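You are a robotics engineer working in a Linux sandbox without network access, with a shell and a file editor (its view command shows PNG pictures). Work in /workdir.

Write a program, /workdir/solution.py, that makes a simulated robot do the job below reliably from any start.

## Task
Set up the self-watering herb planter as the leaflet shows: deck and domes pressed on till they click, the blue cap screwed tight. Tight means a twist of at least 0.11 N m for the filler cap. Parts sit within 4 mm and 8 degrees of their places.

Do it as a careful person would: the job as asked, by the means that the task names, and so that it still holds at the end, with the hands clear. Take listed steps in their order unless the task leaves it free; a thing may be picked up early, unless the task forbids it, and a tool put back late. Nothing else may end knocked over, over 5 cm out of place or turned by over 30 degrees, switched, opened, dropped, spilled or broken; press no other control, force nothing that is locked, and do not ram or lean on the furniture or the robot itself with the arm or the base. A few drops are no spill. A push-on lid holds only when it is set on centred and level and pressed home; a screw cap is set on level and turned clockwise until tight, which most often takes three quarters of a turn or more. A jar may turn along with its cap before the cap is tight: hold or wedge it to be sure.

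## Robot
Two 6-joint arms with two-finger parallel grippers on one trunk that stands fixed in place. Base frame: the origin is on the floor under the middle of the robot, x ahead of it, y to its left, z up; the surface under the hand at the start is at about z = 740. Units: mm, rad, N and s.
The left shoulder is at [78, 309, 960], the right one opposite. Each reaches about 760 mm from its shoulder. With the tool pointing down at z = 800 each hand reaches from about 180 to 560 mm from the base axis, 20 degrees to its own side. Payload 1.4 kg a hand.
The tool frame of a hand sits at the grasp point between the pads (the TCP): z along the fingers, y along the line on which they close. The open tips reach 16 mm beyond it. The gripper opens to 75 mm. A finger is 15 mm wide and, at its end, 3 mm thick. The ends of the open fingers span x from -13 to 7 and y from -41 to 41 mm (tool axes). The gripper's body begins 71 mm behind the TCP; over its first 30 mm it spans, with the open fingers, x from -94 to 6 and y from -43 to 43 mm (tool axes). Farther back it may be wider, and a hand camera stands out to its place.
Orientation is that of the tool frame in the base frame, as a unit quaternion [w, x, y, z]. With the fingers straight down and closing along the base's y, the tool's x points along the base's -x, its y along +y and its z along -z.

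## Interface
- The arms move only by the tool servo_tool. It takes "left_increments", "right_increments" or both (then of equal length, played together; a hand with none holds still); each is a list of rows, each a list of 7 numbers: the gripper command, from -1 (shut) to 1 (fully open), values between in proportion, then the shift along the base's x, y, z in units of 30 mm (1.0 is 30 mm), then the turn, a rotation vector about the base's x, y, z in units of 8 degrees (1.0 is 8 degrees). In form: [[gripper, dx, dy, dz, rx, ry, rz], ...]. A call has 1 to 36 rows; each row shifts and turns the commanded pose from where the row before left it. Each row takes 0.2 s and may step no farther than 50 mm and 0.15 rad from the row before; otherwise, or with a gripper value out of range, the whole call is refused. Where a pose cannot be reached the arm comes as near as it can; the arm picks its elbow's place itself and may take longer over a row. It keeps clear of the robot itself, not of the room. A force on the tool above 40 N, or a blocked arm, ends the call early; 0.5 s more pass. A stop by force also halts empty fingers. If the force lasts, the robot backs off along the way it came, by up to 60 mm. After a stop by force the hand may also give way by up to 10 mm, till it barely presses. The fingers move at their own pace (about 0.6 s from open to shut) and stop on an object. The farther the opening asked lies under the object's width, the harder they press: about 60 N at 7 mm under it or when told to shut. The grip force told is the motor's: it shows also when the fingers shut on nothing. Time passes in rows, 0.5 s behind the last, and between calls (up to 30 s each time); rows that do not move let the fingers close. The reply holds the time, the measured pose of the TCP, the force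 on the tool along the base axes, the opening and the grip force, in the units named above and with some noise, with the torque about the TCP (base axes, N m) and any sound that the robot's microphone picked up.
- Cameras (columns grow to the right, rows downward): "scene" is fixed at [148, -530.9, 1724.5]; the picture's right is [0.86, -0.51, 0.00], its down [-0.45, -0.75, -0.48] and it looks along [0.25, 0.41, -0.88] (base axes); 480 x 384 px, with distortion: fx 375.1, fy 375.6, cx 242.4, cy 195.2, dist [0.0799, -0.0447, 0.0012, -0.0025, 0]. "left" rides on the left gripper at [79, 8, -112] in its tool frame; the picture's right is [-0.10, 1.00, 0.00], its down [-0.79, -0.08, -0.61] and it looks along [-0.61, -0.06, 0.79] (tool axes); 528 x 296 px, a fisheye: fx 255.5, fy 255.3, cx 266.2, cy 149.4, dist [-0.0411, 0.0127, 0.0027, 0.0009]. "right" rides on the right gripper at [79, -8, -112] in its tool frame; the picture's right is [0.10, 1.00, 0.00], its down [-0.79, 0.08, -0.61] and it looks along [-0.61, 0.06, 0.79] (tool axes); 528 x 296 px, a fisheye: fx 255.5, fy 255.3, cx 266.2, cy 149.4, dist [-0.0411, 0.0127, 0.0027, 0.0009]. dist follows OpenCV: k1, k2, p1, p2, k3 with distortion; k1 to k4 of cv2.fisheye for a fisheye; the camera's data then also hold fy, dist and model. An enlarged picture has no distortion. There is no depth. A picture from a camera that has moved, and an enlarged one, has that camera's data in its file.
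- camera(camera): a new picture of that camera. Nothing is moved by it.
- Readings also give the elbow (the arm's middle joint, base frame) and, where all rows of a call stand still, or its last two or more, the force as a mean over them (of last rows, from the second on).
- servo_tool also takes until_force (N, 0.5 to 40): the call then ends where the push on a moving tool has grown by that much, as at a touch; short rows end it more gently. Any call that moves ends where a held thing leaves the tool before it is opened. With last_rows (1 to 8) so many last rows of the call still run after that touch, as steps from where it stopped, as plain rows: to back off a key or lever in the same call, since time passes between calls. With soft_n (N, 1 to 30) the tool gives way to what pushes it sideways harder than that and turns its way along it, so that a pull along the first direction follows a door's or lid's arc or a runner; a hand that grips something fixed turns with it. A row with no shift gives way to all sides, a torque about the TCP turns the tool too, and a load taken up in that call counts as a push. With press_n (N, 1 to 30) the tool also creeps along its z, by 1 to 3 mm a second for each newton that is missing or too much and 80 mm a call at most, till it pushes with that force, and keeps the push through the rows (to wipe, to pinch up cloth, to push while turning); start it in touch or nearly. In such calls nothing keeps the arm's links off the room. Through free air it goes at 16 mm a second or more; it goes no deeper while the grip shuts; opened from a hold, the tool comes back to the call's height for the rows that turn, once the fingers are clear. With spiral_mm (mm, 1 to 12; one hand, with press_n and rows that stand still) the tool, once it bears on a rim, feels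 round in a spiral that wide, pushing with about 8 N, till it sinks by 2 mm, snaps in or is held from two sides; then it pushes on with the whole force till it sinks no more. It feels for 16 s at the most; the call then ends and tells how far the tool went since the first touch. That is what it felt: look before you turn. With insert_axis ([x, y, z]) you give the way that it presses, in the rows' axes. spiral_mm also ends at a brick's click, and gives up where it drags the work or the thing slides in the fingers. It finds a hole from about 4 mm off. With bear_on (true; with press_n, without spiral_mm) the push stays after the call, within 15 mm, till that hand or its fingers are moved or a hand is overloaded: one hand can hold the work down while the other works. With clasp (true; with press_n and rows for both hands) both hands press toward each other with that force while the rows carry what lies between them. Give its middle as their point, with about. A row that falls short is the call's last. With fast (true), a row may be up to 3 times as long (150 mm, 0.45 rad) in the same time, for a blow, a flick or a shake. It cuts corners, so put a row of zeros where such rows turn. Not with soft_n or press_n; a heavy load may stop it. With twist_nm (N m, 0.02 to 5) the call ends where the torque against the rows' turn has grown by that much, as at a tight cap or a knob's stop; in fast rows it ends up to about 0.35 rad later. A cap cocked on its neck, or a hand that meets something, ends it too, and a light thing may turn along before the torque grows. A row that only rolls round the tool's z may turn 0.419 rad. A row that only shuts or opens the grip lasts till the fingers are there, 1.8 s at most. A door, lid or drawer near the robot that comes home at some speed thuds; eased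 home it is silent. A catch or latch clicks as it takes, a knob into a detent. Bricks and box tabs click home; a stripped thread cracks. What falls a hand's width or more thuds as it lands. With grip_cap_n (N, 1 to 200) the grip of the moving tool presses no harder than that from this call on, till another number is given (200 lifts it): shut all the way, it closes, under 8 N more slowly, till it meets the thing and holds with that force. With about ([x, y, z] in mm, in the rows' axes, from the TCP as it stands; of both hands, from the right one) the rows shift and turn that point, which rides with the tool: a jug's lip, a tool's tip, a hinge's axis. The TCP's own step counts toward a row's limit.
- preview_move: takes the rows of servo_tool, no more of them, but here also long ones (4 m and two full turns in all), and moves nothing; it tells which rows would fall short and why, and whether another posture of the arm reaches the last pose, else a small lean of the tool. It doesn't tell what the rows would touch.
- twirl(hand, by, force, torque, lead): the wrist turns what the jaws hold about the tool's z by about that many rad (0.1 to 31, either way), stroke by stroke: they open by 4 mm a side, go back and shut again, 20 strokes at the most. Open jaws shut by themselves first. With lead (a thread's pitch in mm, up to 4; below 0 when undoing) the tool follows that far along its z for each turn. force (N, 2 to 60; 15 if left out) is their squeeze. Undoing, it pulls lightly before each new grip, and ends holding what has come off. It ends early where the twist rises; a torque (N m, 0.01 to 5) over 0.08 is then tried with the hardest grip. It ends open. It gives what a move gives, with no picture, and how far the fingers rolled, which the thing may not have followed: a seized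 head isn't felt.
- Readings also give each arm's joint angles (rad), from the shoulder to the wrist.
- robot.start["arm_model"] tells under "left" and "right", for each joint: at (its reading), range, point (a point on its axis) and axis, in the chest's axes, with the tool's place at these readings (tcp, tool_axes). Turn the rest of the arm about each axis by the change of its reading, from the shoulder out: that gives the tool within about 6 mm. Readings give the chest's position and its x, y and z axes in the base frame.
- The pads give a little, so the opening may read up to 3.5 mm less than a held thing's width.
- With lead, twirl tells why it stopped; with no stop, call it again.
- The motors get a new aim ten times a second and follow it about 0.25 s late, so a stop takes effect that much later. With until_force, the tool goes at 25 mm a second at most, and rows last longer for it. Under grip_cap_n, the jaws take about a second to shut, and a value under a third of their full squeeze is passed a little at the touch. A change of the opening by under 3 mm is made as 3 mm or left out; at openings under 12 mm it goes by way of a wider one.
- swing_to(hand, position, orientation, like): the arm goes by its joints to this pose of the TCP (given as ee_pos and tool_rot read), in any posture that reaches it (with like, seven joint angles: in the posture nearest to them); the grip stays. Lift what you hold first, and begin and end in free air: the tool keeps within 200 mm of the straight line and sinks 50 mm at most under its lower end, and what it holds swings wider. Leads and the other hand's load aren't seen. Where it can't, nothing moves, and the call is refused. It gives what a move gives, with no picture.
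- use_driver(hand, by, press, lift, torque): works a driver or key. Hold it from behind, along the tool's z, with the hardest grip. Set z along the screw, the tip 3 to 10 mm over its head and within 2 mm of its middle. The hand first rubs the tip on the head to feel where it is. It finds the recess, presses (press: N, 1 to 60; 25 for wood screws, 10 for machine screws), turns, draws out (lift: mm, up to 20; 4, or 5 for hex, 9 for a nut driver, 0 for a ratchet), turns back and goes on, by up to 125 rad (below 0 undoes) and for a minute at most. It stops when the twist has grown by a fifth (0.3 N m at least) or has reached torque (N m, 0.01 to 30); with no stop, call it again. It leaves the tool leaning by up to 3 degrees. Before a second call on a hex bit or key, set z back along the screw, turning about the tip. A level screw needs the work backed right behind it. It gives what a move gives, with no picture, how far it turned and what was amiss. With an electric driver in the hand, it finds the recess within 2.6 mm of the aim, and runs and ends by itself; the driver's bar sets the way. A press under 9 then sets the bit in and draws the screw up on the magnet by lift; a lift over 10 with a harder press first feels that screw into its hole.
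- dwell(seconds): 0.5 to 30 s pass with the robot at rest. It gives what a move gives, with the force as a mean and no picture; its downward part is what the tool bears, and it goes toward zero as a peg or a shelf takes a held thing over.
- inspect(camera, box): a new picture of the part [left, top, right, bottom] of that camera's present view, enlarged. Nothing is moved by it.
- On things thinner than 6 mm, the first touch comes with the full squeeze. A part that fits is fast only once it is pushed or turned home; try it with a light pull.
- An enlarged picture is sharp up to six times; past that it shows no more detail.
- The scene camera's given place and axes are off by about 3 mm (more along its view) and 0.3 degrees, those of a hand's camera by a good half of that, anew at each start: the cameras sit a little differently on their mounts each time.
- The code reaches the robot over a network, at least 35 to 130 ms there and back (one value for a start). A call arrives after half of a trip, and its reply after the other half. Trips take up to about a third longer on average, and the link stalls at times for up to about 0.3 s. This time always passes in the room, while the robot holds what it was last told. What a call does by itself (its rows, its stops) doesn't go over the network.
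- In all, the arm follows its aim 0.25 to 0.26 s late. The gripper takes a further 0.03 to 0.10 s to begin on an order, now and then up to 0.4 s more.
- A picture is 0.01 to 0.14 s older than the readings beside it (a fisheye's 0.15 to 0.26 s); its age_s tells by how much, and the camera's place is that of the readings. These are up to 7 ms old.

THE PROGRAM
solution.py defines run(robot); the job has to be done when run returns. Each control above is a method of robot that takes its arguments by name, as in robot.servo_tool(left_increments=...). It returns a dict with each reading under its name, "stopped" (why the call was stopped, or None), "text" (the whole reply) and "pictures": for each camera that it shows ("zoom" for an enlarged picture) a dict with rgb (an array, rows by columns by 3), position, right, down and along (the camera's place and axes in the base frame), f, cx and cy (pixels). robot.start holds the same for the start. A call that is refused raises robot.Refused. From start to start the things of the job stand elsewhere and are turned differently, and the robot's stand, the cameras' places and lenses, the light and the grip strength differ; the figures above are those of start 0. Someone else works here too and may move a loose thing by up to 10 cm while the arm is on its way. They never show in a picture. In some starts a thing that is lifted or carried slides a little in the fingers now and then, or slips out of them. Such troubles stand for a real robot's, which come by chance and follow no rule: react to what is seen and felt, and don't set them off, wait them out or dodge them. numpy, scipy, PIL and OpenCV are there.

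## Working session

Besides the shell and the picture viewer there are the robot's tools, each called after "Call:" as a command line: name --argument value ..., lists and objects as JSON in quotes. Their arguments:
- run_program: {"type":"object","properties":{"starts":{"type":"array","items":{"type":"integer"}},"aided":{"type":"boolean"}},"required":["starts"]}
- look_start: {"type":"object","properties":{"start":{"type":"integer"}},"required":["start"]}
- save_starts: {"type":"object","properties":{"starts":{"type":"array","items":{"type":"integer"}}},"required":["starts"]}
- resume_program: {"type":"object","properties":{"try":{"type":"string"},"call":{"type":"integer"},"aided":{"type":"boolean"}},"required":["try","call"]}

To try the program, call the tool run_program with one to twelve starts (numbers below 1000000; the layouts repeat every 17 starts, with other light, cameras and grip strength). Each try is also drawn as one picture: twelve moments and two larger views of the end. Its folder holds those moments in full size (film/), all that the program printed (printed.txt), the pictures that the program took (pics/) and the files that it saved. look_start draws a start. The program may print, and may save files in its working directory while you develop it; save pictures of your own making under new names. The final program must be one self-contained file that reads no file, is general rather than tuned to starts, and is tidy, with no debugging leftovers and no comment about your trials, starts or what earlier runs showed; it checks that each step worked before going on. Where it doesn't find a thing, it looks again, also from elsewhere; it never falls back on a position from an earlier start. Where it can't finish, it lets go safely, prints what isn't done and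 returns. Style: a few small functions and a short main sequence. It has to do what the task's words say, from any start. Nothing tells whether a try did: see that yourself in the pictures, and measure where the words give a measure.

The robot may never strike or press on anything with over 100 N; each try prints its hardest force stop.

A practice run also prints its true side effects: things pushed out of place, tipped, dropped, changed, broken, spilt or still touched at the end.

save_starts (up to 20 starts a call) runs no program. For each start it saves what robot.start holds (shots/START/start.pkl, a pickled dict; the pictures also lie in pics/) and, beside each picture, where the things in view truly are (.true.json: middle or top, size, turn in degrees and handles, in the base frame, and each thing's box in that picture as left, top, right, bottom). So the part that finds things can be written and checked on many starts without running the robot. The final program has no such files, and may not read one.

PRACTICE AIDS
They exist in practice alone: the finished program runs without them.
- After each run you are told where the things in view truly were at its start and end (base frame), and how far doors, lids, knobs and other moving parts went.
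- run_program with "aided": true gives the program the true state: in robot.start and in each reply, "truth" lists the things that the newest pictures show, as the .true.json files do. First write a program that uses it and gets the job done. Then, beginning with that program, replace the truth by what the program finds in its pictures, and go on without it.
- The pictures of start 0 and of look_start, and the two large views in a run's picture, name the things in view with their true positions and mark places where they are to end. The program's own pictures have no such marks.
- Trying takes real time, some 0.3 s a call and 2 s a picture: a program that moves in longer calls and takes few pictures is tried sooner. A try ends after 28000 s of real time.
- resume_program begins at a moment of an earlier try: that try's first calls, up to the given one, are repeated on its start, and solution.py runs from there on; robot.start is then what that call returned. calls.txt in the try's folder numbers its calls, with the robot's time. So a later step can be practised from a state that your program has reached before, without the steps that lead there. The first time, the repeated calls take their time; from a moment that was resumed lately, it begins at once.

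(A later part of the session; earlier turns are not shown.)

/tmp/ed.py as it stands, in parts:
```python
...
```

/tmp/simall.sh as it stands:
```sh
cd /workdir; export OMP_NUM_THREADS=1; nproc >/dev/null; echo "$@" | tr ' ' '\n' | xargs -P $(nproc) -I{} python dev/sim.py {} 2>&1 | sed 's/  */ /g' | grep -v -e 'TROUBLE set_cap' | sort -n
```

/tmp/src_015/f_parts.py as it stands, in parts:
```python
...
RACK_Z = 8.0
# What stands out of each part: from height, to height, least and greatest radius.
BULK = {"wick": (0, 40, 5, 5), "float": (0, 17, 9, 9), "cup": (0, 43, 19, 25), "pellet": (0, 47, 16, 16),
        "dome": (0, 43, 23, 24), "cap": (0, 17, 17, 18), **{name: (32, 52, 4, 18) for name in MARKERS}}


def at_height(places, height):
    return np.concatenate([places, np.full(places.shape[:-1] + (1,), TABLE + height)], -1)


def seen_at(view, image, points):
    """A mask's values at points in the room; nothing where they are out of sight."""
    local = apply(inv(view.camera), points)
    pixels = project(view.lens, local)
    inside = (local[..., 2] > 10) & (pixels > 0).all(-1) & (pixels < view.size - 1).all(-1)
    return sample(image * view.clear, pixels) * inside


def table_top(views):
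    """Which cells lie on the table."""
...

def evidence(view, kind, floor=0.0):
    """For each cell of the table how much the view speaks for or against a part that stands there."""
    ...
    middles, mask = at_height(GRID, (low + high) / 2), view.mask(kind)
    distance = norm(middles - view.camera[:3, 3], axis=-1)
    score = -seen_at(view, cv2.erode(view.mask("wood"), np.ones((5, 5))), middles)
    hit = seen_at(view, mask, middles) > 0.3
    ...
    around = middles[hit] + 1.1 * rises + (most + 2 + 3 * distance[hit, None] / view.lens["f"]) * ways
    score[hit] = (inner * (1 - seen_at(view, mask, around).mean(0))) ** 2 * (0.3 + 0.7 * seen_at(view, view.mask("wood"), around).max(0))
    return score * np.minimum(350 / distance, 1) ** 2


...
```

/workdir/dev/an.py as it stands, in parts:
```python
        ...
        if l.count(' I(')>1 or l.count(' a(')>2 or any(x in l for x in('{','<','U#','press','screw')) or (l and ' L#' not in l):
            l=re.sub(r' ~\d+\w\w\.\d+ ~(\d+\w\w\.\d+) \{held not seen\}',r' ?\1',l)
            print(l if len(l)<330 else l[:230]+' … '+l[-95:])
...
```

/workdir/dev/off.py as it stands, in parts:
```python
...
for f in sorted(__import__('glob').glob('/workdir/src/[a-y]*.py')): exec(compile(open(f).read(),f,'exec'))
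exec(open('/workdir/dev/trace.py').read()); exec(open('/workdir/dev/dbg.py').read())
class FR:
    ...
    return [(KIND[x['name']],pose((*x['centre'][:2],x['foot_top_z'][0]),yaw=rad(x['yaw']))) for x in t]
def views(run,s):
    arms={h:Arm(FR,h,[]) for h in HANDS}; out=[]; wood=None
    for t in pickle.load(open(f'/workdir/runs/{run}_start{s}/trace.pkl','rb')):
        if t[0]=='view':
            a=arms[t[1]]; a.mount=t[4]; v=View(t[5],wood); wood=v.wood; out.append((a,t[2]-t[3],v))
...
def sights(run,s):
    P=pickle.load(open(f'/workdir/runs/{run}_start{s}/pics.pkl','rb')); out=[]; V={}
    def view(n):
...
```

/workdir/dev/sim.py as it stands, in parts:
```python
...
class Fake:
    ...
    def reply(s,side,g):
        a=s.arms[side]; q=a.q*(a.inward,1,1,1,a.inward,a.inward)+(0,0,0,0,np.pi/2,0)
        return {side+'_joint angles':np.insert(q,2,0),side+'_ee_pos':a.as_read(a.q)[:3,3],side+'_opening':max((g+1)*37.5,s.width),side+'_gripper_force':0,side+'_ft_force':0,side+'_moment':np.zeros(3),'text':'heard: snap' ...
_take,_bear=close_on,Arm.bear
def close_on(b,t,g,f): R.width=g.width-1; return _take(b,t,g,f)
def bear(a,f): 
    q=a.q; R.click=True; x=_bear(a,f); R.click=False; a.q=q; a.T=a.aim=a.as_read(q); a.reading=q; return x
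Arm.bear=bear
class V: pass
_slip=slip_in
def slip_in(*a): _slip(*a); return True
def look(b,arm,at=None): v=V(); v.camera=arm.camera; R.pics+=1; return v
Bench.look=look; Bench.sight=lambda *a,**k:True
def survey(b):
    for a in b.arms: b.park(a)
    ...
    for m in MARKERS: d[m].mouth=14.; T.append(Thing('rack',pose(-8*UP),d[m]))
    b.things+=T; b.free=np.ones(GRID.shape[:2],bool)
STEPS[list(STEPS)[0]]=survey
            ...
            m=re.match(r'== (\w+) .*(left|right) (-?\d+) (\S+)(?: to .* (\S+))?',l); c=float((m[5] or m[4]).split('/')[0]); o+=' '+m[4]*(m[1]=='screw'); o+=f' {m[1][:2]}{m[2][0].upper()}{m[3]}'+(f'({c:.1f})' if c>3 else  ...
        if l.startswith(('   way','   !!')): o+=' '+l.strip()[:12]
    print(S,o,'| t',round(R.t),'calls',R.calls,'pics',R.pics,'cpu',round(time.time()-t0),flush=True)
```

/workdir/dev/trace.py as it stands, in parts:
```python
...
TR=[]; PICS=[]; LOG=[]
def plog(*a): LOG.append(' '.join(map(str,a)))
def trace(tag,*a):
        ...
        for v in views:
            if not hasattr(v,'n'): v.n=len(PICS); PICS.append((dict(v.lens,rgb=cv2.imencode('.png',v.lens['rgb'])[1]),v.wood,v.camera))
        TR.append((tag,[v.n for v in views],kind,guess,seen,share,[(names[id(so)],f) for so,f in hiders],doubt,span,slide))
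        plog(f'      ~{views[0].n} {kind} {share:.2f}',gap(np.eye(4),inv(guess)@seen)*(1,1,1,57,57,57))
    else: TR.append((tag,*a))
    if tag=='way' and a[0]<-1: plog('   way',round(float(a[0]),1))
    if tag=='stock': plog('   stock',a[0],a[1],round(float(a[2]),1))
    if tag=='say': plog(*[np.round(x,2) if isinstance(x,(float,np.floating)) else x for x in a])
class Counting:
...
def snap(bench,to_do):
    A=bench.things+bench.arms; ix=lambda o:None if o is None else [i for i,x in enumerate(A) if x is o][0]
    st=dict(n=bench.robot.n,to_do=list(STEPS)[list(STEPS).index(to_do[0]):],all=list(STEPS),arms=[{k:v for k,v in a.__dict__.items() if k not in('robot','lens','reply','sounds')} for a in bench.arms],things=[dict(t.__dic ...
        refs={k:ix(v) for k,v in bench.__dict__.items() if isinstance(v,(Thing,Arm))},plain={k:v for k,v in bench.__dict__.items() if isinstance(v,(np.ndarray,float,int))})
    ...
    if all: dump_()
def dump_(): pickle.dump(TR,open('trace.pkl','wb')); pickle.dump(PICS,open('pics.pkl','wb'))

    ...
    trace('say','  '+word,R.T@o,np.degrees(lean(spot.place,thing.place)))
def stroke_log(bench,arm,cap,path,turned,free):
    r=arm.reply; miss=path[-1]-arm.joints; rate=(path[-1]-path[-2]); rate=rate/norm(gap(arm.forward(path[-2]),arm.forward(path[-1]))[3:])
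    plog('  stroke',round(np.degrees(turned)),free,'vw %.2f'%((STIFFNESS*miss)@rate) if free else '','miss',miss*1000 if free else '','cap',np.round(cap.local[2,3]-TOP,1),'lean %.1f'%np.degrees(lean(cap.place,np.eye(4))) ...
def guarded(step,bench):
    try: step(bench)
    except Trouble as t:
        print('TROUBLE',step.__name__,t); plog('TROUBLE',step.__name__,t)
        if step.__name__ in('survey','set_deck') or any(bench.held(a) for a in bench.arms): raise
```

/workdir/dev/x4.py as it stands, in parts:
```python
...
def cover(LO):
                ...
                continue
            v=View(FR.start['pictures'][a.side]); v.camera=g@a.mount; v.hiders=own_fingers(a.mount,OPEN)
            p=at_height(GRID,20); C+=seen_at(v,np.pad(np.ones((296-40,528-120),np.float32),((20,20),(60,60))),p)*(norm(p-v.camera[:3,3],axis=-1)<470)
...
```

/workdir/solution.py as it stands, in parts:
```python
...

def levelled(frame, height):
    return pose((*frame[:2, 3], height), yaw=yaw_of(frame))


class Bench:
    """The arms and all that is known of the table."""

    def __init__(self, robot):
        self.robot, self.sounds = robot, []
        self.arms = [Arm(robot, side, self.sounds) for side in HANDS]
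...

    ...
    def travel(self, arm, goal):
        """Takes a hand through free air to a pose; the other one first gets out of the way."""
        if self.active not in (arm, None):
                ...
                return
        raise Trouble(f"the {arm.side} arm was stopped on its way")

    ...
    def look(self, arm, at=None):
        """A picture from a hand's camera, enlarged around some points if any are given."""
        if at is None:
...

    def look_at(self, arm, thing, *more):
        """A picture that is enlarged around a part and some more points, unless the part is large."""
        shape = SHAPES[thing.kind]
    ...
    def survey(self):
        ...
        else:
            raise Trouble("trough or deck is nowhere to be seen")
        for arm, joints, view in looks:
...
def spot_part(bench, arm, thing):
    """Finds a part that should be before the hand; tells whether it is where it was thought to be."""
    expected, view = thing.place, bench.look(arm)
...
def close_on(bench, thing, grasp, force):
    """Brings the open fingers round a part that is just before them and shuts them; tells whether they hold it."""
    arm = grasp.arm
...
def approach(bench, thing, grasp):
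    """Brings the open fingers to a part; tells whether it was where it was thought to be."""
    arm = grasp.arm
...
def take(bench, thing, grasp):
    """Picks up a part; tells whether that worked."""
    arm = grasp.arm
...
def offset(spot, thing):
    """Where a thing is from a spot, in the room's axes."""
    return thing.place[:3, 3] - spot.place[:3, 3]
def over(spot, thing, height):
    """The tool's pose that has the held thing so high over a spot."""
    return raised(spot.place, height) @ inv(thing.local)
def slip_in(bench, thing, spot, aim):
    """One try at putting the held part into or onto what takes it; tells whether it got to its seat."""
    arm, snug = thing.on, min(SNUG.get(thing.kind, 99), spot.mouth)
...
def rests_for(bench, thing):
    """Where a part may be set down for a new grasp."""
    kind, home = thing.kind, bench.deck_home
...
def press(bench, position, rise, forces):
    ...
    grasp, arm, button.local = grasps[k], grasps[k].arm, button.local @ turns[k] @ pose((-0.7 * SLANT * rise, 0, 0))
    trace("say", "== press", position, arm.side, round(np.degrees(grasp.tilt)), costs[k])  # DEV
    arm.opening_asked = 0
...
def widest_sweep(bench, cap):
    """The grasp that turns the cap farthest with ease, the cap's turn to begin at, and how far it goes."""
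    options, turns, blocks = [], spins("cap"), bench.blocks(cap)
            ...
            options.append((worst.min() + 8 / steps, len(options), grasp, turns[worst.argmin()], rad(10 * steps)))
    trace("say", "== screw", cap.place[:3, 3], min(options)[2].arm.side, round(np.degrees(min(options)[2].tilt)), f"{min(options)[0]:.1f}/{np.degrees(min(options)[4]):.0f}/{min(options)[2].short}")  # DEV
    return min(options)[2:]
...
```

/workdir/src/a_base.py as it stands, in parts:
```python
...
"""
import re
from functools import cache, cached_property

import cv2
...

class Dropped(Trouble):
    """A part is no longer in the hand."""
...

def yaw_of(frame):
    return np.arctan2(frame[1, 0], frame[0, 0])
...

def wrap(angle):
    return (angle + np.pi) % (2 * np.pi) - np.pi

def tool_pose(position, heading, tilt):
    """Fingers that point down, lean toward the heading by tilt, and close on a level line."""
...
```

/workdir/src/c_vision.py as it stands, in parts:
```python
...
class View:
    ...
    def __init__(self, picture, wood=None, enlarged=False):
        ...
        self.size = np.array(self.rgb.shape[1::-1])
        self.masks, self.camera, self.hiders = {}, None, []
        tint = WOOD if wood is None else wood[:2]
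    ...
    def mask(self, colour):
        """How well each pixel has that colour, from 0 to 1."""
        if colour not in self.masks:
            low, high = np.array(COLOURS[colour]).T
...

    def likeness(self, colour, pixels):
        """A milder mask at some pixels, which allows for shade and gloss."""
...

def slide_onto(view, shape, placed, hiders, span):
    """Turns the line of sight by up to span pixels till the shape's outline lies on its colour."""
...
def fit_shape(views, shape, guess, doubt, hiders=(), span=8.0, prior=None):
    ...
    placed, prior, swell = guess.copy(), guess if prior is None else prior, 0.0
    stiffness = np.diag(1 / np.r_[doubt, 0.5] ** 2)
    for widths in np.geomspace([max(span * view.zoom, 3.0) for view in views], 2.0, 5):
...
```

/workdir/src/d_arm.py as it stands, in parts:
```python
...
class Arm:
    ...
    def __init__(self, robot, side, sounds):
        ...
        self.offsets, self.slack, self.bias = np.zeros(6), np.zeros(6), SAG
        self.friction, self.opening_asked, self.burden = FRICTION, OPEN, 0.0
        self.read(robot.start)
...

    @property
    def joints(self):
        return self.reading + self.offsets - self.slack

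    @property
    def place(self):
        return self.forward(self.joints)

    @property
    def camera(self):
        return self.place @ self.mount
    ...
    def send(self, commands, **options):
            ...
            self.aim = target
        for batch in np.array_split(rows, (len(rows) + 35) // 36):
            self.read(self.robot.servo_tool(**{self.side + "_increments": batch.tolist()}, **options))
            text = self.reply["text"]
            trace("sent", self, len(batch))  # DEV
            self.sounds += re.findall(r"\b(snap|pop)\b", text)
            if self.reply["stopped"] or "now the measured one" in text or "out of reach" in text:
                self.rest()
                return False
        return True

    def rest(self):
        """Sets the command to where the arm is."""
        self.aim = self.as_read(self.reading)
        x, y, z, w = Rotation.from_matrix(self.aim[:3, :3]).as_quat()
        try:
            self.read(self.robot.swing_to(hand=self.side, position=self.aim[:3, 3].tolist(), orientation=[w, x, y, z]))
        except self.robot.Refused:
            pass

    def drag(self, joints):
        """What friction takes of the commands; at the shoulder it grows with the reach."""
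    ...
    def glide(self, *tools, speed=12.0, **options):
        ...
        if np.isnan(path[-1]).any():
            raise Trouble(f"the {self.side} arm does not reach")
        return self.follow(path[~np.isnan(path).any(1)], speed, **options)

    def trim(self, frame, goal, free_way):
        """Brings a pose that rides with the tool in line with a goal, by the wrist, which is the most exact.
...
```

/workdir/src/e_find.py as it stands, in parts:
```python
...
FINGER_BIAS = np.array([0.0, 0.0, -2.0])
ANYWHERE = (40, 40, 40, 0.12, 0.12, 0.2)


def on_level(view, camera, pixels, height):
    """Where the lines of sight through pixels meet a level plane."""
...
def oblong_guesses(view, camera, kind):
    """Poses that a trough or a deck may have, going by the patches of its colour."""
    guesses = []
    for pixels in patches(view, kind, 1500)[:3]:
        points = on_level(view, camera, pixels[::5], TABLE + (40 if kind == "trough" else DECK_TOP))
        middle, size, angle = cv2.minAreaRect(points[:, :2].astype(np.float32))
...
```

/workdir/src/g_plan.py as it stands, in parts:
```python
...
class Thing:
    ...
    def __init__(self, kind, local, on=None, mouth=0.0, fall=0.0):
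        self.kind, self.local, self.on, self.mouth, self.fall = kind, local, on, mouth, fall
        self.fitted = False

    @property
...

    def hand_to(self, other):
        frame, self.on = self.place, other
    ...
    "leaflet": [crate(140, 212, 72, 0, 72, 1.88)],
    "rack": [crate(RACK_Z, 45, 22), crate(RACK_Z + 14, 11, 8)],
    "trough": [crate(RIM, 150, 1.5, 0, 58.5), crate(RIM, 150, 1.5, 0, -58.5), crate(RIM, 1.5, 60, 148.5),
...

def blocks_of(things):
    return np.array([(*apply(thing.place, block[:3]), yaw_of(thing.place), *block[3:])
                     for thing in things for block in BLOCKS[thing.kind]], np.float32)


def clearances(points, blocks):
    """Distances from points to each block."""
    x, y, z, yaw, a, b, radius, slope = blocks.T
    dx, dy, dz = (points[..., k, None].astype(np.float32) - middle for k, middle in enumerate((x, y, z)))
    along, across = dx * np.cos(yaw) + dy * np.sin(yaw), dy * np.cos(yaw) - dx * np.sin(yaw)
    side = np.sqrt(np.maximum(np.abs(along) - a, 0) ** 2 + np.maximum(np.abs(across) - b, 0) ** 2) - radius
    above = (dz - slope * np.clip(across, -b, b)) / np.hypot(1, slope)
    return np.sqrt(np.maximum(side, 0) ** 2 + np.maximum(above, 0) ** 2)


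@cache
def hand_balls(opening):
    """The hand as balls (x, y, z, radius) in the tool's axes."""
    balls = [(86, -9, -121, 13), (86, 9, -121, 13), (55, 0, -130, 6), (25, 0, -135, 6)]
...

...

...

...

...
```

View /workdir/m.png

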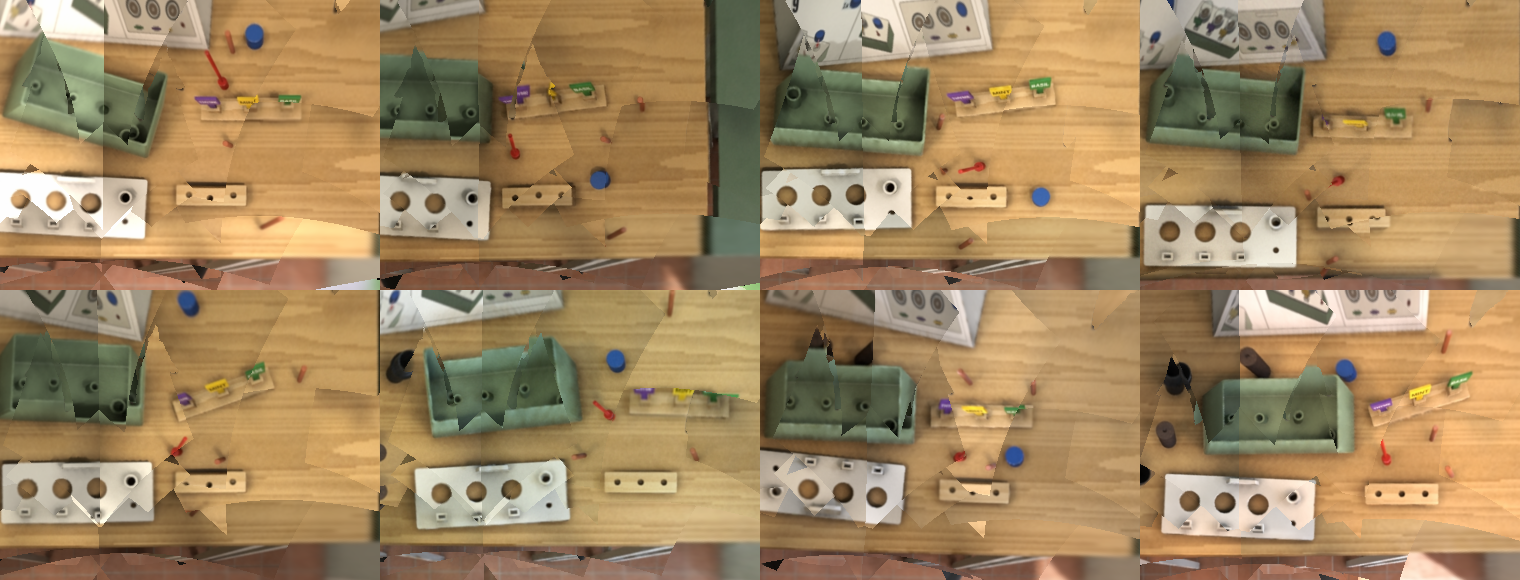

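```bash
cd /workdir; for s in 36 37 43 42 35; do python dev/an.py 016 $s | grep -A3 -e '^screw' | cut -c1-420; done; grep -A14 "== screw" runs/016_start43/log.txt | cut -c1-150 | tail -14
```

```text
screw@524,240,818 L20 a(1,0,-1) g33.8
  strokes 100/2/7.0 100/3/6.3 100/5/5.0 100/9/4.7 100/10/2.8 100/6/2.9 100/10/2.3 98/37/1.4 98/36/0.7 <stopped in row 26 (hand): the held thing the too> 90!/None/0.3 {TROUBLE set_cap the cap would not get tight}
screw@506,132,819 L20 a(-1,1,-1) g34.1
  strokes 100/7/8.6 100/4/6.4 100/7/5.5 99/12/4.9 100/10/4.1 100/11/3.1 100/11/2.7 <stopped in row 32 (hand): the held thing the too> 98!/None/1.8 99/22/1.4 <stopped in row 12 (hand): the torque grew by the> 27!/None/1.6 {TROUBLE set_cap the cap would not get tight}
screw@543,-165,819 R28 a(4,4,0) a(0,4,3) g0.0
  strokes 80/7/6.9 80/5/8.0 80/8/7.5 80/5/6.8 80/-1/6.6 80/2/7.2 80/4/7.2 80/-1/6.7 80/2/7.4 80/3/5.9 {TROUBLE set_cap the right arm does not reach}
screw@576,-157,818 R35 a(1,3,-1) g33.8
  strokes 59/14/6.6 59/11/6.4 60/10/5.8 59/13/5.5 59/15/4.8 60/9/4.4 60/8/4.0 59/14/3.5 59/13/3.0 59/15/2.5 {TROUBLE set_cap the cap would not get tight}
screw@552,-77,817 R41 a(2,2,-1) g33.6
  strokes 80/5/7.8 80/3/6.9 80/6/6.3 80/6/5.6 80/1/4.8 80/5/4.3 80/11/3.6 80/4/2.8 79/19/2.3 79/11/1.7 {TROUBLE set_cap the cap would not get tight}
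      ~241 planter 0.97 [-2.5  1.6 -0.7 -0.1  0.   0.3]
      ~241 cap 0.95 [ 2.7 -0.  -1.4  0.3 -0.5  4.5]
      ~242 cap 0.98 [-0.2  0.6  0.8 -0.3 -0.3 -0. ]
spot cap [ 1.7  5.  -1.4  0.8  0.1  4.8]
      ~243 cap 0.96 [-3.5  1.5  0.8  0.4  0.2  1.5]
  at 0 [3.7 3.8 0. ]
      ~244 cap 0.89 [ 0.5 -0.1  0.3  0.  -0.1 -0.1]
  at 1 [0.5 3.8 2.6]
  grip 0.0 30.1 [ 2.1  3.6 18.4]
  stroke 80 True vw 0.09 miss [  3.4  -3.8 -11.2   3.4   4.9   7. ] cap 6.9 lean 0.7 trough [524.3 -52.5] -90.2
      ~245 planter 0.99 [-0.4 -0.9 -0.2 -0.7  0.2 -0.3]
      ~246 cap 0.93 [ 1.8 -1.   0.2 -0.9  0.4  0.2]
  at 0 [2.2 4.6 5.1]
      ~247 cap 0.90 [-2.1  0.2  0.9  0.1  0.1  1. ]
```

```bash
cd /workdir; export OMP_NUM_THREADS=1; cat > dev/x6.py <<'E'
exec(open('/workdir/dev/off.py').read())
COLOURS['hole']=((-0.2,0.5),(-0.7,0.35),(-4,-0.7))
def pattern(yaw,pitch=45):
    off=CELL*np.moveaxis(np.mgrid[-20:21,-20:21],0,-1); x,y=np.moveaxis(off@turn(UP*yaw)[:2,:2],-1,0)
    return [np.exp(-(np.hypot(x-k*pitch,y)/5)**4)/3.5-((np.abs(x-k*pitch)<20)&(np.abs(y)<16))/40 for k in(-1,0,1)]
for s in S20:
    P,V=loaded(s); out=[]
    for h in ((16,20,24,28,32) if s in(0,19,34) else (24,)):
        p=at_height(GRID,h); W=[seen_at(v,np.ones(v.rgb.shape[:2],np.float32),p)*(300/norm(p-v.camera[:3,3],axis=-1))**2 for v in V]
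        dark=(sum(w*seen_at(v,v.mask('hole'),p) for v,w in zip(V,W))/(sum(W)+.5)).astype(np.float32); F=[]
        for pitch in (42,45,48) if s in (0,19,34) else (45,):
          for yaw in rad(np.arange(0,180,5)):
            sc=np.min([cv2.filter2D(dark,-1,k) for k in pattern(yaw,pitch)],0); F.append((round(float(sc.max()),2),round(np.degrees(yaw)),pitch,*GRID[np.unravel_index(sc.argmax(),sc.shape)].astype(int).tolist()))
        b=max(F); out.append((h,b,max(f[0] for f in F if abs(f[3]-b[3])+abs(f[4]-b[4])>30)))
    print(s,*out)
E
python dev/x6.py
```

```text
0 (16, (0.13, 90, 45, 368, -224), 0.12) (20, (0.14, 90, 45, 364, -224), 0.1) (24, (0.11, 90, 45, 364, -224), 0.1) (28, (0.13, 135, 45, 260, -516), 0.11) (32, (0.15, 135, 45, 296, -544), 0.11)
19 (16, (0.31, 90, 45, 368, -116), 0.17) (20, (0.2, 95, 45, 368, -116), 0.16) (24, (0.15, 120, 48, 204, -408), 0.11) (28, (0.13, 120, 48, 204, -404), 0.12) (32, (0.13, 120, 45, 204, -396), 0.13)
3 (24, (0.11, 0, 45, 180, -68), 0.1)
22 (24, (0.11, 85, 45, 360, -276), 0.07)
7 (24, (0.1, 135, 45, 448, 452), 0.1)
26 (24, (0.11, 120, 45, 204, -420), 0.09)
10 (24, (0.09, 170, 45, 396, 164), 0.09)
28 (24, (0.09, 90, 45, 360, -224), 0.08)
32 (24, (0.14, 90, 45, 352, -324), 0.08)
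34 (16, (0.15, 120, 48, 204, -432), 0.15) (20, (0.14, 120, 48, 204, -428), 0.12) (24, (0.16, 120, 48, 204, -420), 0.1) (28, (0.17, 120, 48, 204, -416), 0.1) (32, (0.15, 120, 48, 204, -412), 0.13)
35 (24, (0.1, 90, 45, 372, -220), 0.09)
36 (24, (0.13, 95, 45, 368, -120), 0.1)
37 (24, (0.11, 90, 45, 364, -224), 0.09)
38 (24, (0.11, 0, 45, 200, 284), 0.1)
40 (24, (0.14, 120, 45, 204, -448), 0.11)
42 (24, (0.11, 0, 45, 440, 324), 0.1)
43 (24, (0.14, 90, 45, 364, -324), 0.12)
44 (24, (0.11, 165, 45, 400, 164), 0.09)
48 (24, (0.12, 90, 45, 360, -328), 0.09)
49 (24, (0.14, 90, 45, 348, -324), 0.11)
```

```bash
cd /workdir; export OMP_NUM_THREADS=1; cat > dev/x7.py <<'E'
exec(open('/workdir/dev/off.py').read())
ims=[]
for s,c in ((19,(368,-116)),(37,(364,-224)),(43,(364,-324))):
    P,V=loaded(s); p3=np.r_[c,TABLE+10]; C=[]
    for v in V:
        l=apply(inv(v.camera),p3[None])
        if v.shows(l,25)[0] and sample(v.clear,project(v.lens,l))[0]>.5: C.append((norm(l),len(C),v))
    for d,_,v in sorted(C)[:3]:
        G=np.stack(np.meshgrid(np.arange(45,-45,-.5)+c[0],np.arange(95,-95,-.5)+c[1],indexing='ij'),-1)
        im=sample(v.rgb,project(v.lens,apply(inv(v.camera),at_height(G,14)))).astype(np.uint8); im[::20,::20]=(0,0,255); ims.append(im); print(v.camera[:3,3]-p3,end=' ')
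show(ims,3)
E
python dev/x7.py
```

```text
[-98.06 210.76 153.89] [-177.22   50.18  273.28] [  80.49 -198.36  255.07] [  88.23 -107.73  247.19] [ -60.08 -117.25  298.19] [-180.89  151.1   272.09] [-57.27  -7.6  297.64] [-179.9   246.14  270.05] [-95.83 406.14 182.3 ] 
```

View /workdir/m.png

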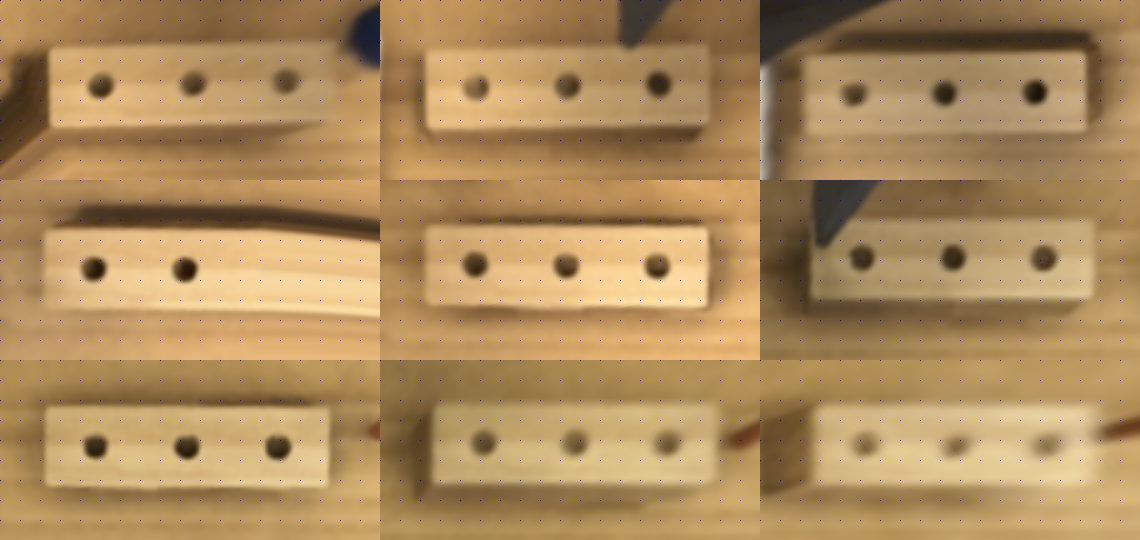

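```bash
cd /workdir; export OMP_NUM_THREADS=1; cat > dev/x6.py <<'E'
exec(open('/workdir/dev/off.py').read())
def find_holder(views):
    points, yaws, score = at_height(GRID, 15), rad(np.arange(0, 180, 6)), 0
    for view in views:
        light = seen_at(view, view.tones[..., 2], points).astype(np.float32)
        woody = cv2.blur(seen_at(view, view.mask("wood"), points), (7, 7)) > 0.45
        holes = cv2.dilate(np.clip(cv2.morphologyEx(light, cv2.MORPH_BLACKHAT, np.ones((5, 5))), 0, 0.8) * woody, np.ones((2, 2)))
        cells = np.moveaxis(np.indices(holes.shape), 0, -1)
        rows = [np.min([sample(holes, (cells + k * 46 / CELL * np.array([np.cos(yaw), np.sin(yaw)]))[..., ::-1]) for k in (-1, 0, 1)], 0)
                -np.max([sample(holes, (cells + k * 46 / CELL * np.array([np.cos(yaw), np.sin(yaw)]))[..., ::-1]) for k in (-.5, .5)], 0) for yaw in yaws]
        score = score + np.maximum(rows,0) ** 2
    k, i, j = np.unravel_index(score.argmax(), score.shape)
    return GRID[i,j],round(np.degrees(yaws[k])),round(float(score.max()),2),round(float((score*(norm(GRID-GRID[i,j],axis=-1)>30)).max()),2)
import time
for s in S20:
    P,V=loaded(s); t=time.time(); print(s,*find_holder(V),'%.1f'%(time.time()-t),end=' | ')
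E
python dev/x6.py
```

```text
0 [ 368. -224.] 90 2.51 0.48 2.3 | 19 [ 368. -112.] 90 4.19 1.1 2.2 | 3 [ 368. -220.] 90 1.89 0.62 2.1 | 22 [ 360. -272.] 90 1.91 0.44 2.1 | 7 [ 368. -268.] 90 2.12 0.58 2.2 | 26 [ 368. -320.] 90 1.68 0.48 2.2 | 10 [ 360. -224.] 90 2.09 0.45 2.1 | 28 [ 360. -220.] 90 1.79 0.34 2.2 | 32 [ 356. -320.] 90 1.05 0.49 2.1 | 34 [ 368. -220.] 90 1.32 0.35 2.1 | 35 [ 376. -216.] 90 1.81 0.49 2.1 | 36 [ 368. -116.] 90 4.86 0.94 2.2 | 37 [ 368. -220.] 90 1.78 0.53 2.1 | 38 [ 324. -216.] 90 2.66 1.07 2.1 | 40 [ 376. -220.] 90 1.87 0.7 2.2 | 42 [ 376. -320.] 90 1.49 0.38 2.1 | 43 [ 364. -324.] 90 0.95 0.47 2.2 | 44 [ 360. -224.] 90 1.59 0.41 2.2 | 48 [ 368. -324.] 90 1.71 0.44 2.2 | 49 [ 356. -324.] 90 0.98 0.33 2.2 | 
```

```bash
cd /workdir; cp -r src /tmp/src016; cat > /tmp/e1.py <<'E'
exec(open('/tmp/ed.py').read())
sub('a','import re\nfrom functools','import re\nfrom contextlib import suppress\nfrom functools')
sub('a','def yaw_of(frame):','''def levelled(frame, height):
    return pose((*frame[:2, 3], height), yaw=yaw_of(frame))


def turned_about(point, vector):
    return pose(point, turn(vector)) @ pose(-point)


def yaw_of(frame):''')
cut('a','def wrap(angle):','def tool_pose','')
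# vision
sub('c','self.masks, self.camera, self.hiders = {}, None, []','self.camera, self.hiders = None, []')
cut('c','        if colour not in self.masks:','    def likeness','''        low, high = np.array(COLOURS[colour], np.float32).T + self.wood.astype(np.float32)
        inside = np.minimum(self.tones - low, high - self.tones) / np.float32((0.06, 0.08, 0.2)) + 0.5
        return np.prod(cv2.split(np.clip(inside, 0, 1)), axis=0)

''')
sub('c','stiffness = np.diag(1 / np.r_[doubt, 0.5] ** 2)','stiffness = np.diag(1 / np.r_[doubt[:5], 0.001 if shape.round else doubt[5], 0.5] ** 2)')
sub('c','def slide_onto(view, shape, placed, hiders, span):','def slide_onto(view, shape, placed, hiders, span):')
# arm
sub('d','self.friction, self.opening_asked, self.burden = FRICTION, OPEN, 0.0','self.friction, self.opening_asked, self.burden, self.holding = FRICTION, OPEN, 0.0, False')
cut('d','        for batch in np.array_split(rows','    def rest(self)','''        for batch in np.array_split(rows, (len(rows) + 35) // 36):
            self.read(self.robot.servo_tool(**{self.side + "_increments": batch.tolist()}, **options))
            text = self.reply["text"]
            trace("sent", self, len(batch))  # DEV
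            self.sounds += re.findall(r"\\b(snap|pop)\\b", text)
            stopped = self.reply["stopped"] or "now the measured one" in text or "out of reach" in text
            if stopped:
                self.rest()
            if self.holding and self.opening < 2:
                raise Dropped
            if stopped:
                return False
        return True

''')
cut('d','        try:\n            self.read(self.robot.swing_to','    def drag','''        with suppress(self.robot.Refused):
            self.read(self.robot.swing_to(hand=self.side, position=self.aim[:3, 3].tolist(), orientation=[w, x, y, z]))

''')
cut('d','    def trim(self','    def bear','''    def trim(self, frame, goal, free_way, radius=18.0):
        """Brings a pose that rides with the tool in line with a goal, by the wrist, which is the most exact.

        It may lie off along the free way, and may lean; its yaw counts as a shift at the radius."""
        wanted = np.zeros((3, 6))
        wanted[:2, :3], wanted[2, 5] = np.linalg.svd(free_way[None])[2][1:], radius
        local, before = inv(self.place) @ frame, np.inf
        for _ in range(3):
            frame = self.place @ local
            miss = wanted @ gap(frame, goal)
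            if not 0.9 < norm(miss) < before:
                break
            rates, before = wanted @ jacobian(self.true_base, self.joints, frame[:3, 3])[:, 3:], norm(miss)
            step = np.linalg.solve(rates.T @ rates + 200 * np.eye(3), rates.T @ miss)
            self.follow([self.joints + np.r_[0, 0, 0, np.clip(step, -0.05, 0.05)]], least=3)

    def dip(self, frame, goal, depth, radius=18.0):
        """Lowers a pose that rides with the tool to a goal, by the shoulder alone so that it cannot stray.

        From there it goes on straight down by a depth, with the wrist's help."""
        local = inv(self.place) @ frame
        rates = jacobian(self.true_base, self.joints, frame[:3, 3])[:3]
        self.trim(frame, goal, rates[:, 1], radius)
        entry = self.joints + np.eye(6)[1] * min(goal[2, 3] - 1.5 - (self.place @ local)[2, 3], 0) / rates[2, 1]
        rates = rates * (0, 1, 0, 1, 1, 0)
        step = rates.T @ np.linalg.solve(rates @ rates.T + 40 ** 2 * np.eye(3), -depth * UP)
        self.follow([entry, entry + step], np.array([4, 2.5]), free=False)

    def rub(self, frame, goal, sway):
        """Drags a pose that rides with the tool round a goal under it, in a growing spiral and swaying about its axis."""
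        angles, sizes = np.linspace(0, 7 * np.pi, 29), np.linspace(0.25, 1, 29)
        frames = [pose(9 * size * np.array([np.cos(angle), np.sin(angle), 0])) @ goal
                  @ pose(yaw=sway * size * np.sin(1.4 * angle)) for angle, size in zip(angles, sizes)]
        path = self.solve(np.array([*frames, goal, raised(goal, -2.5)]) @ inv(frame) @ self.place)
        if np.isfinite(path).all():
            self.follow(path, np.r_[7 * sizes, 4, 2], free=False)

''')
# find
sub('e','''    guesses = []
    for pixels in patches(view, kind, 1500)[:3]:
        points = on_level(view, camera, pixels[::5], TABLE + (40 if kind == "trough" else DECK_TOP))''','''    guesses, (colour, height) = [], OBLONGS[kind]
    for pixels in patches(view, colour, 1500)[:3]:
        points = on_level(view, camera, pixels[::5], TABLE + height)''')
sub('e','ANYWHERE = (40, 40, 40, 0.12, 0.12, 0.2)\n','''ANYWHERE = (40, 40, 40, 0.12, 0.12, 0.2)
# The colour that each of the large things shows from above, and at what height.
OBLONGS = {"trough": ("trough", 40), "deck": ("deck", DECK_TOP), "planter": ("deck", TOP)}
''')
# parts
cut('f','# What stands out of each part','def seen_at','''# What stands out of each part: from height, to height, least and greatest radius.
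BULK = {"wick": (0, 40, 5, 5), "float": (0, 17, 9, 9), "cup": (0, 43, 19, 25), "pellet": (0, 47, 16, 16),
        "dome": (0, 43, 23, 24), "cap": (0, 17, 17, 18), **{name: (32, 52, 4, 18) for name in MARKERS}}
FLAT_BULK = (0, 9, 4, 21)


def at_height(places, height):
    return np.concatenate([places, (np.zeros(places.shape[:-1]) + TABLE + height)[..., None]], -1)


def lying_poses(kind, count):
    """A part on its side, turned in so many ways, with its bulk over the origin."""
    middle = 34 if kind in MARKERS else np.mean(BULK[kind][:2])
    lying = pose((0, middle, SHAPES[kind].points[:, 1].max()), turn([np.pi / 2, 0, 0]))
    return spin(2, np.arange(count) * 2 * np.pi / count) @ lying


''')
cut('f','def evidence(view','    distance = norm','''def evidence(view, kind, bulk, floor=0.0):
    """For each cell of the table how much the view speaks for or against a part of that bulk on the floor there."""
    low, high, least, most = bulk
    middles, mask, wood = at_height(GRID, floor + (low + high) / 2), view.mask(kind), view.mask("wood")
''')
sub('f','cv2.erode(view.mask("wood"), np.ones((5, 5)))','cv2.erode(wood, np.ones((5, 5)))')
sub('f','''    score[hit] = (inner * (1 - seen_at(view, mask, around).mean(0))) ** 2 * (0.3 + 0.7 * seen_at(view, view.mask("wood"), around).max(0))
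''','''    score[hit] = (inner * (1 - seen_at(view, mask, around).mean(0))) ** 2
    score[hit] *= 0.3 + 0.7 * seen_at(view, wood, around).max(0)
''')
open('/workdir/src/f_parts.py','a').write('''

def find_holder(views):
    """The pose of the wooden wick holder, going by its row of three holes."""
    points, yaws, score = at_height(GRID, 15), rad(np.arange(66, 115, 6)), 0
    cells = np.moveaxis(np.indices(GRID.shape[:2])[::-1], 0, -1)
    steps = np.arange(-2, 3)[:, None, None] * 23 / CELL * np.c_[np.sin(yaws), np.cos(yaws)]
    for view in views:
        light = seen_at(view, view.tones[..., 2], points)
        woody = cv2.blur(seen_at(view, view.mask("wood"), points), (7, 7)) > 0.45
        holes = np.minimum(cv2.morphologyEx(light, cv2.MORPH_BLACKHAT, np.ones((5, 5))), 0.8) * woody
        row = sample(cv2.dilate(holes, np.ones((2, 2))), cells + steps[:, :, None, None])
        score += np.maximum(row[::2].min(0) - row[1::2].max(0), 0) ** 2
    k, *cell = np.unravel_index(score.argmax(), score.shape)
    trace("say", "holder", GRID[tuple(cell)], score.max())  # DEV
    return pose((*GRID[tuple(cell)], TABLE), yaw=yaws[k])
''')
# plan
sub('g','        self.fitted = False\n','        self.fitted, self.grasp = False, None\n')
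sub('g','''    def hand_to(self, other):''','''    @property
    def lying(self):
        return self.place[2, 2] < 0.9

    @property
    def aimed_at(self):
        """Where the fingers go for it; one that lies is aimed at higher, and the rest is felt."""
        return raised(self.place, 5.0 * self.lying)

    def hand_to(self, other):''')
sub('g','''    "rack": [crate''','''    "holder": [crate(17, 76, 25)],
    "rack": [crate''')
cut('g','def blocks_of(things):','@cache','''def blocks_of(things):
    rows = []
    for thing in things:
        frame, blocks = thing.place, BLOCKS[thing.kind]
        if thing.lying:
            frame = pose(frame[:3, 3], yaw=np.arctan2(frame[1, 2], frame[0, 2]))
            points = apply(inv(frame) @ thing.place, SHAPES[thing.kind].points)
            low, high = points.min(0), points.max(0)
            blocks = [crate(high[2], *(high - low)[:2] / 2, *(high + low)[:2] / 2)]
        rows += [(*apply(frame, block[:3]), yaw_of(frame), *block[3:]) for block in blocks]
    return np.array(rows, np.float32)


def clearances(points, blocks):
    """Distances from points to each block; below zero inside it."""
    def joined(p, q):
        return np.sqrt(np.maximum(p, 0) ** 2 + np.maximum(q, 0) ** 2) + np.minimum(np.maximum(p, q), 0)

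    x, y, z, yaw, a, b, radius, slope = blocks.T
    dx, dy, dz = (points[..., k, None].astype(np.float32) - middle for k, middle in enumerate((x, y, z)))
    along, across = dx * np.cos(yaw) + dy * np.sin(yaw), dy * np.cos(yaw) - dx * np.sin(yaw)
    side = joined(np.abs(along) - a, np.abs(across) - b) - radius
    return joined(side, (dz - slope * np.clip(across, -b, b)) / np.hypot(1, slope))


''')
sub('g','TILTS = rad(np.array([-45, -30, -15, 0, 10, 20, 28, 35, 41, 47, 52, 57, 62]))','''TILTS = (-45, -30, -15, 0, 10, 20, 28, 35, 41, 47, 52, 57, 62)
SIDE_TILTS = (-110, -90, -70, -55, 75, 90, 110)''')
cut('g','        self.arm, self.tilt, slant','    def backed','''        self.arm, slant = arm, np.sin(tilt)
        self.short = height > HANDLES[kind][0][2] + 3
        self.blind = kind == "deck" and heading % 180 == 0
        tips = tool_pose((x, y, height + (6.75 - 5 * abs(slant)) * abs(slant)), rad(heading), tilt)
        self.hold = tips @ pose((0.5 - 5 * slant, 0, np.interp(abs(tilt), (1.1, 1.55), (-16, -11))))

    @property
    def tilt(self):
        return np.arctan2(-self.hold[2, 0], -self.hold[2, 2])

''')
sub('g','cost = 1.5 * (1 - np.cos(self.tilt)) + 0.3 * self.short + 2','cost = 1.5 * (1 + tools[:, 2, 2]) + 4 * tools[:, 2, 1] ** 2 + 0.3 * self.short + 2')
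sub('g','fine = (bend > 0.3) & (limits > 0.04).all(1)','fine = (bend > 0.3) & (limits > 0.04).all(1) & (tools[:, 2, 2] < -0.3)')
cut('g','def all_grasps','def spins','''def all_grasps(arms, kind, tilts=TILTS):
    return [Grasp(arm, kind, handle, rad(tilt)) for arm in arms for handle in HANDLES[kind] for tilt in tilts]


''')
sub('g','grasp.strain(spot.place @ turns, spot.mouth','grasp.strain(spot.aimed_at @ turns, spot.mouth')
cut('g','def next_move(',None,'''def cheapest_start(costs, goals):
    """The cost of the cheapest series of moves from the first spot to one of the next few, and where it goes first.

    Costs holds the strain of each grasp at each spot."""
    moves = (costs[:, None] + costs).min(2) + 1.0
    to_go = np.full(len(costs), np.inf)
    to_go[1:goals + 1] = 0
    for _ in range(3):
        to_go[1:] = np.minimum(to_go, (moves + to_go).min(1))[1:]
    return (moves[0] + to_go).min(), (moves[0] + to_go).argmin()


def next_move(arms, thing, goals, rests, blocks, shun):
    """The first of the cheapest series of moves that brings a part to one of the goals, by way of rests if need be.

    Gives the grasp and the spot to go to; both the part's and the spot's axes are turned to suit the grasp.
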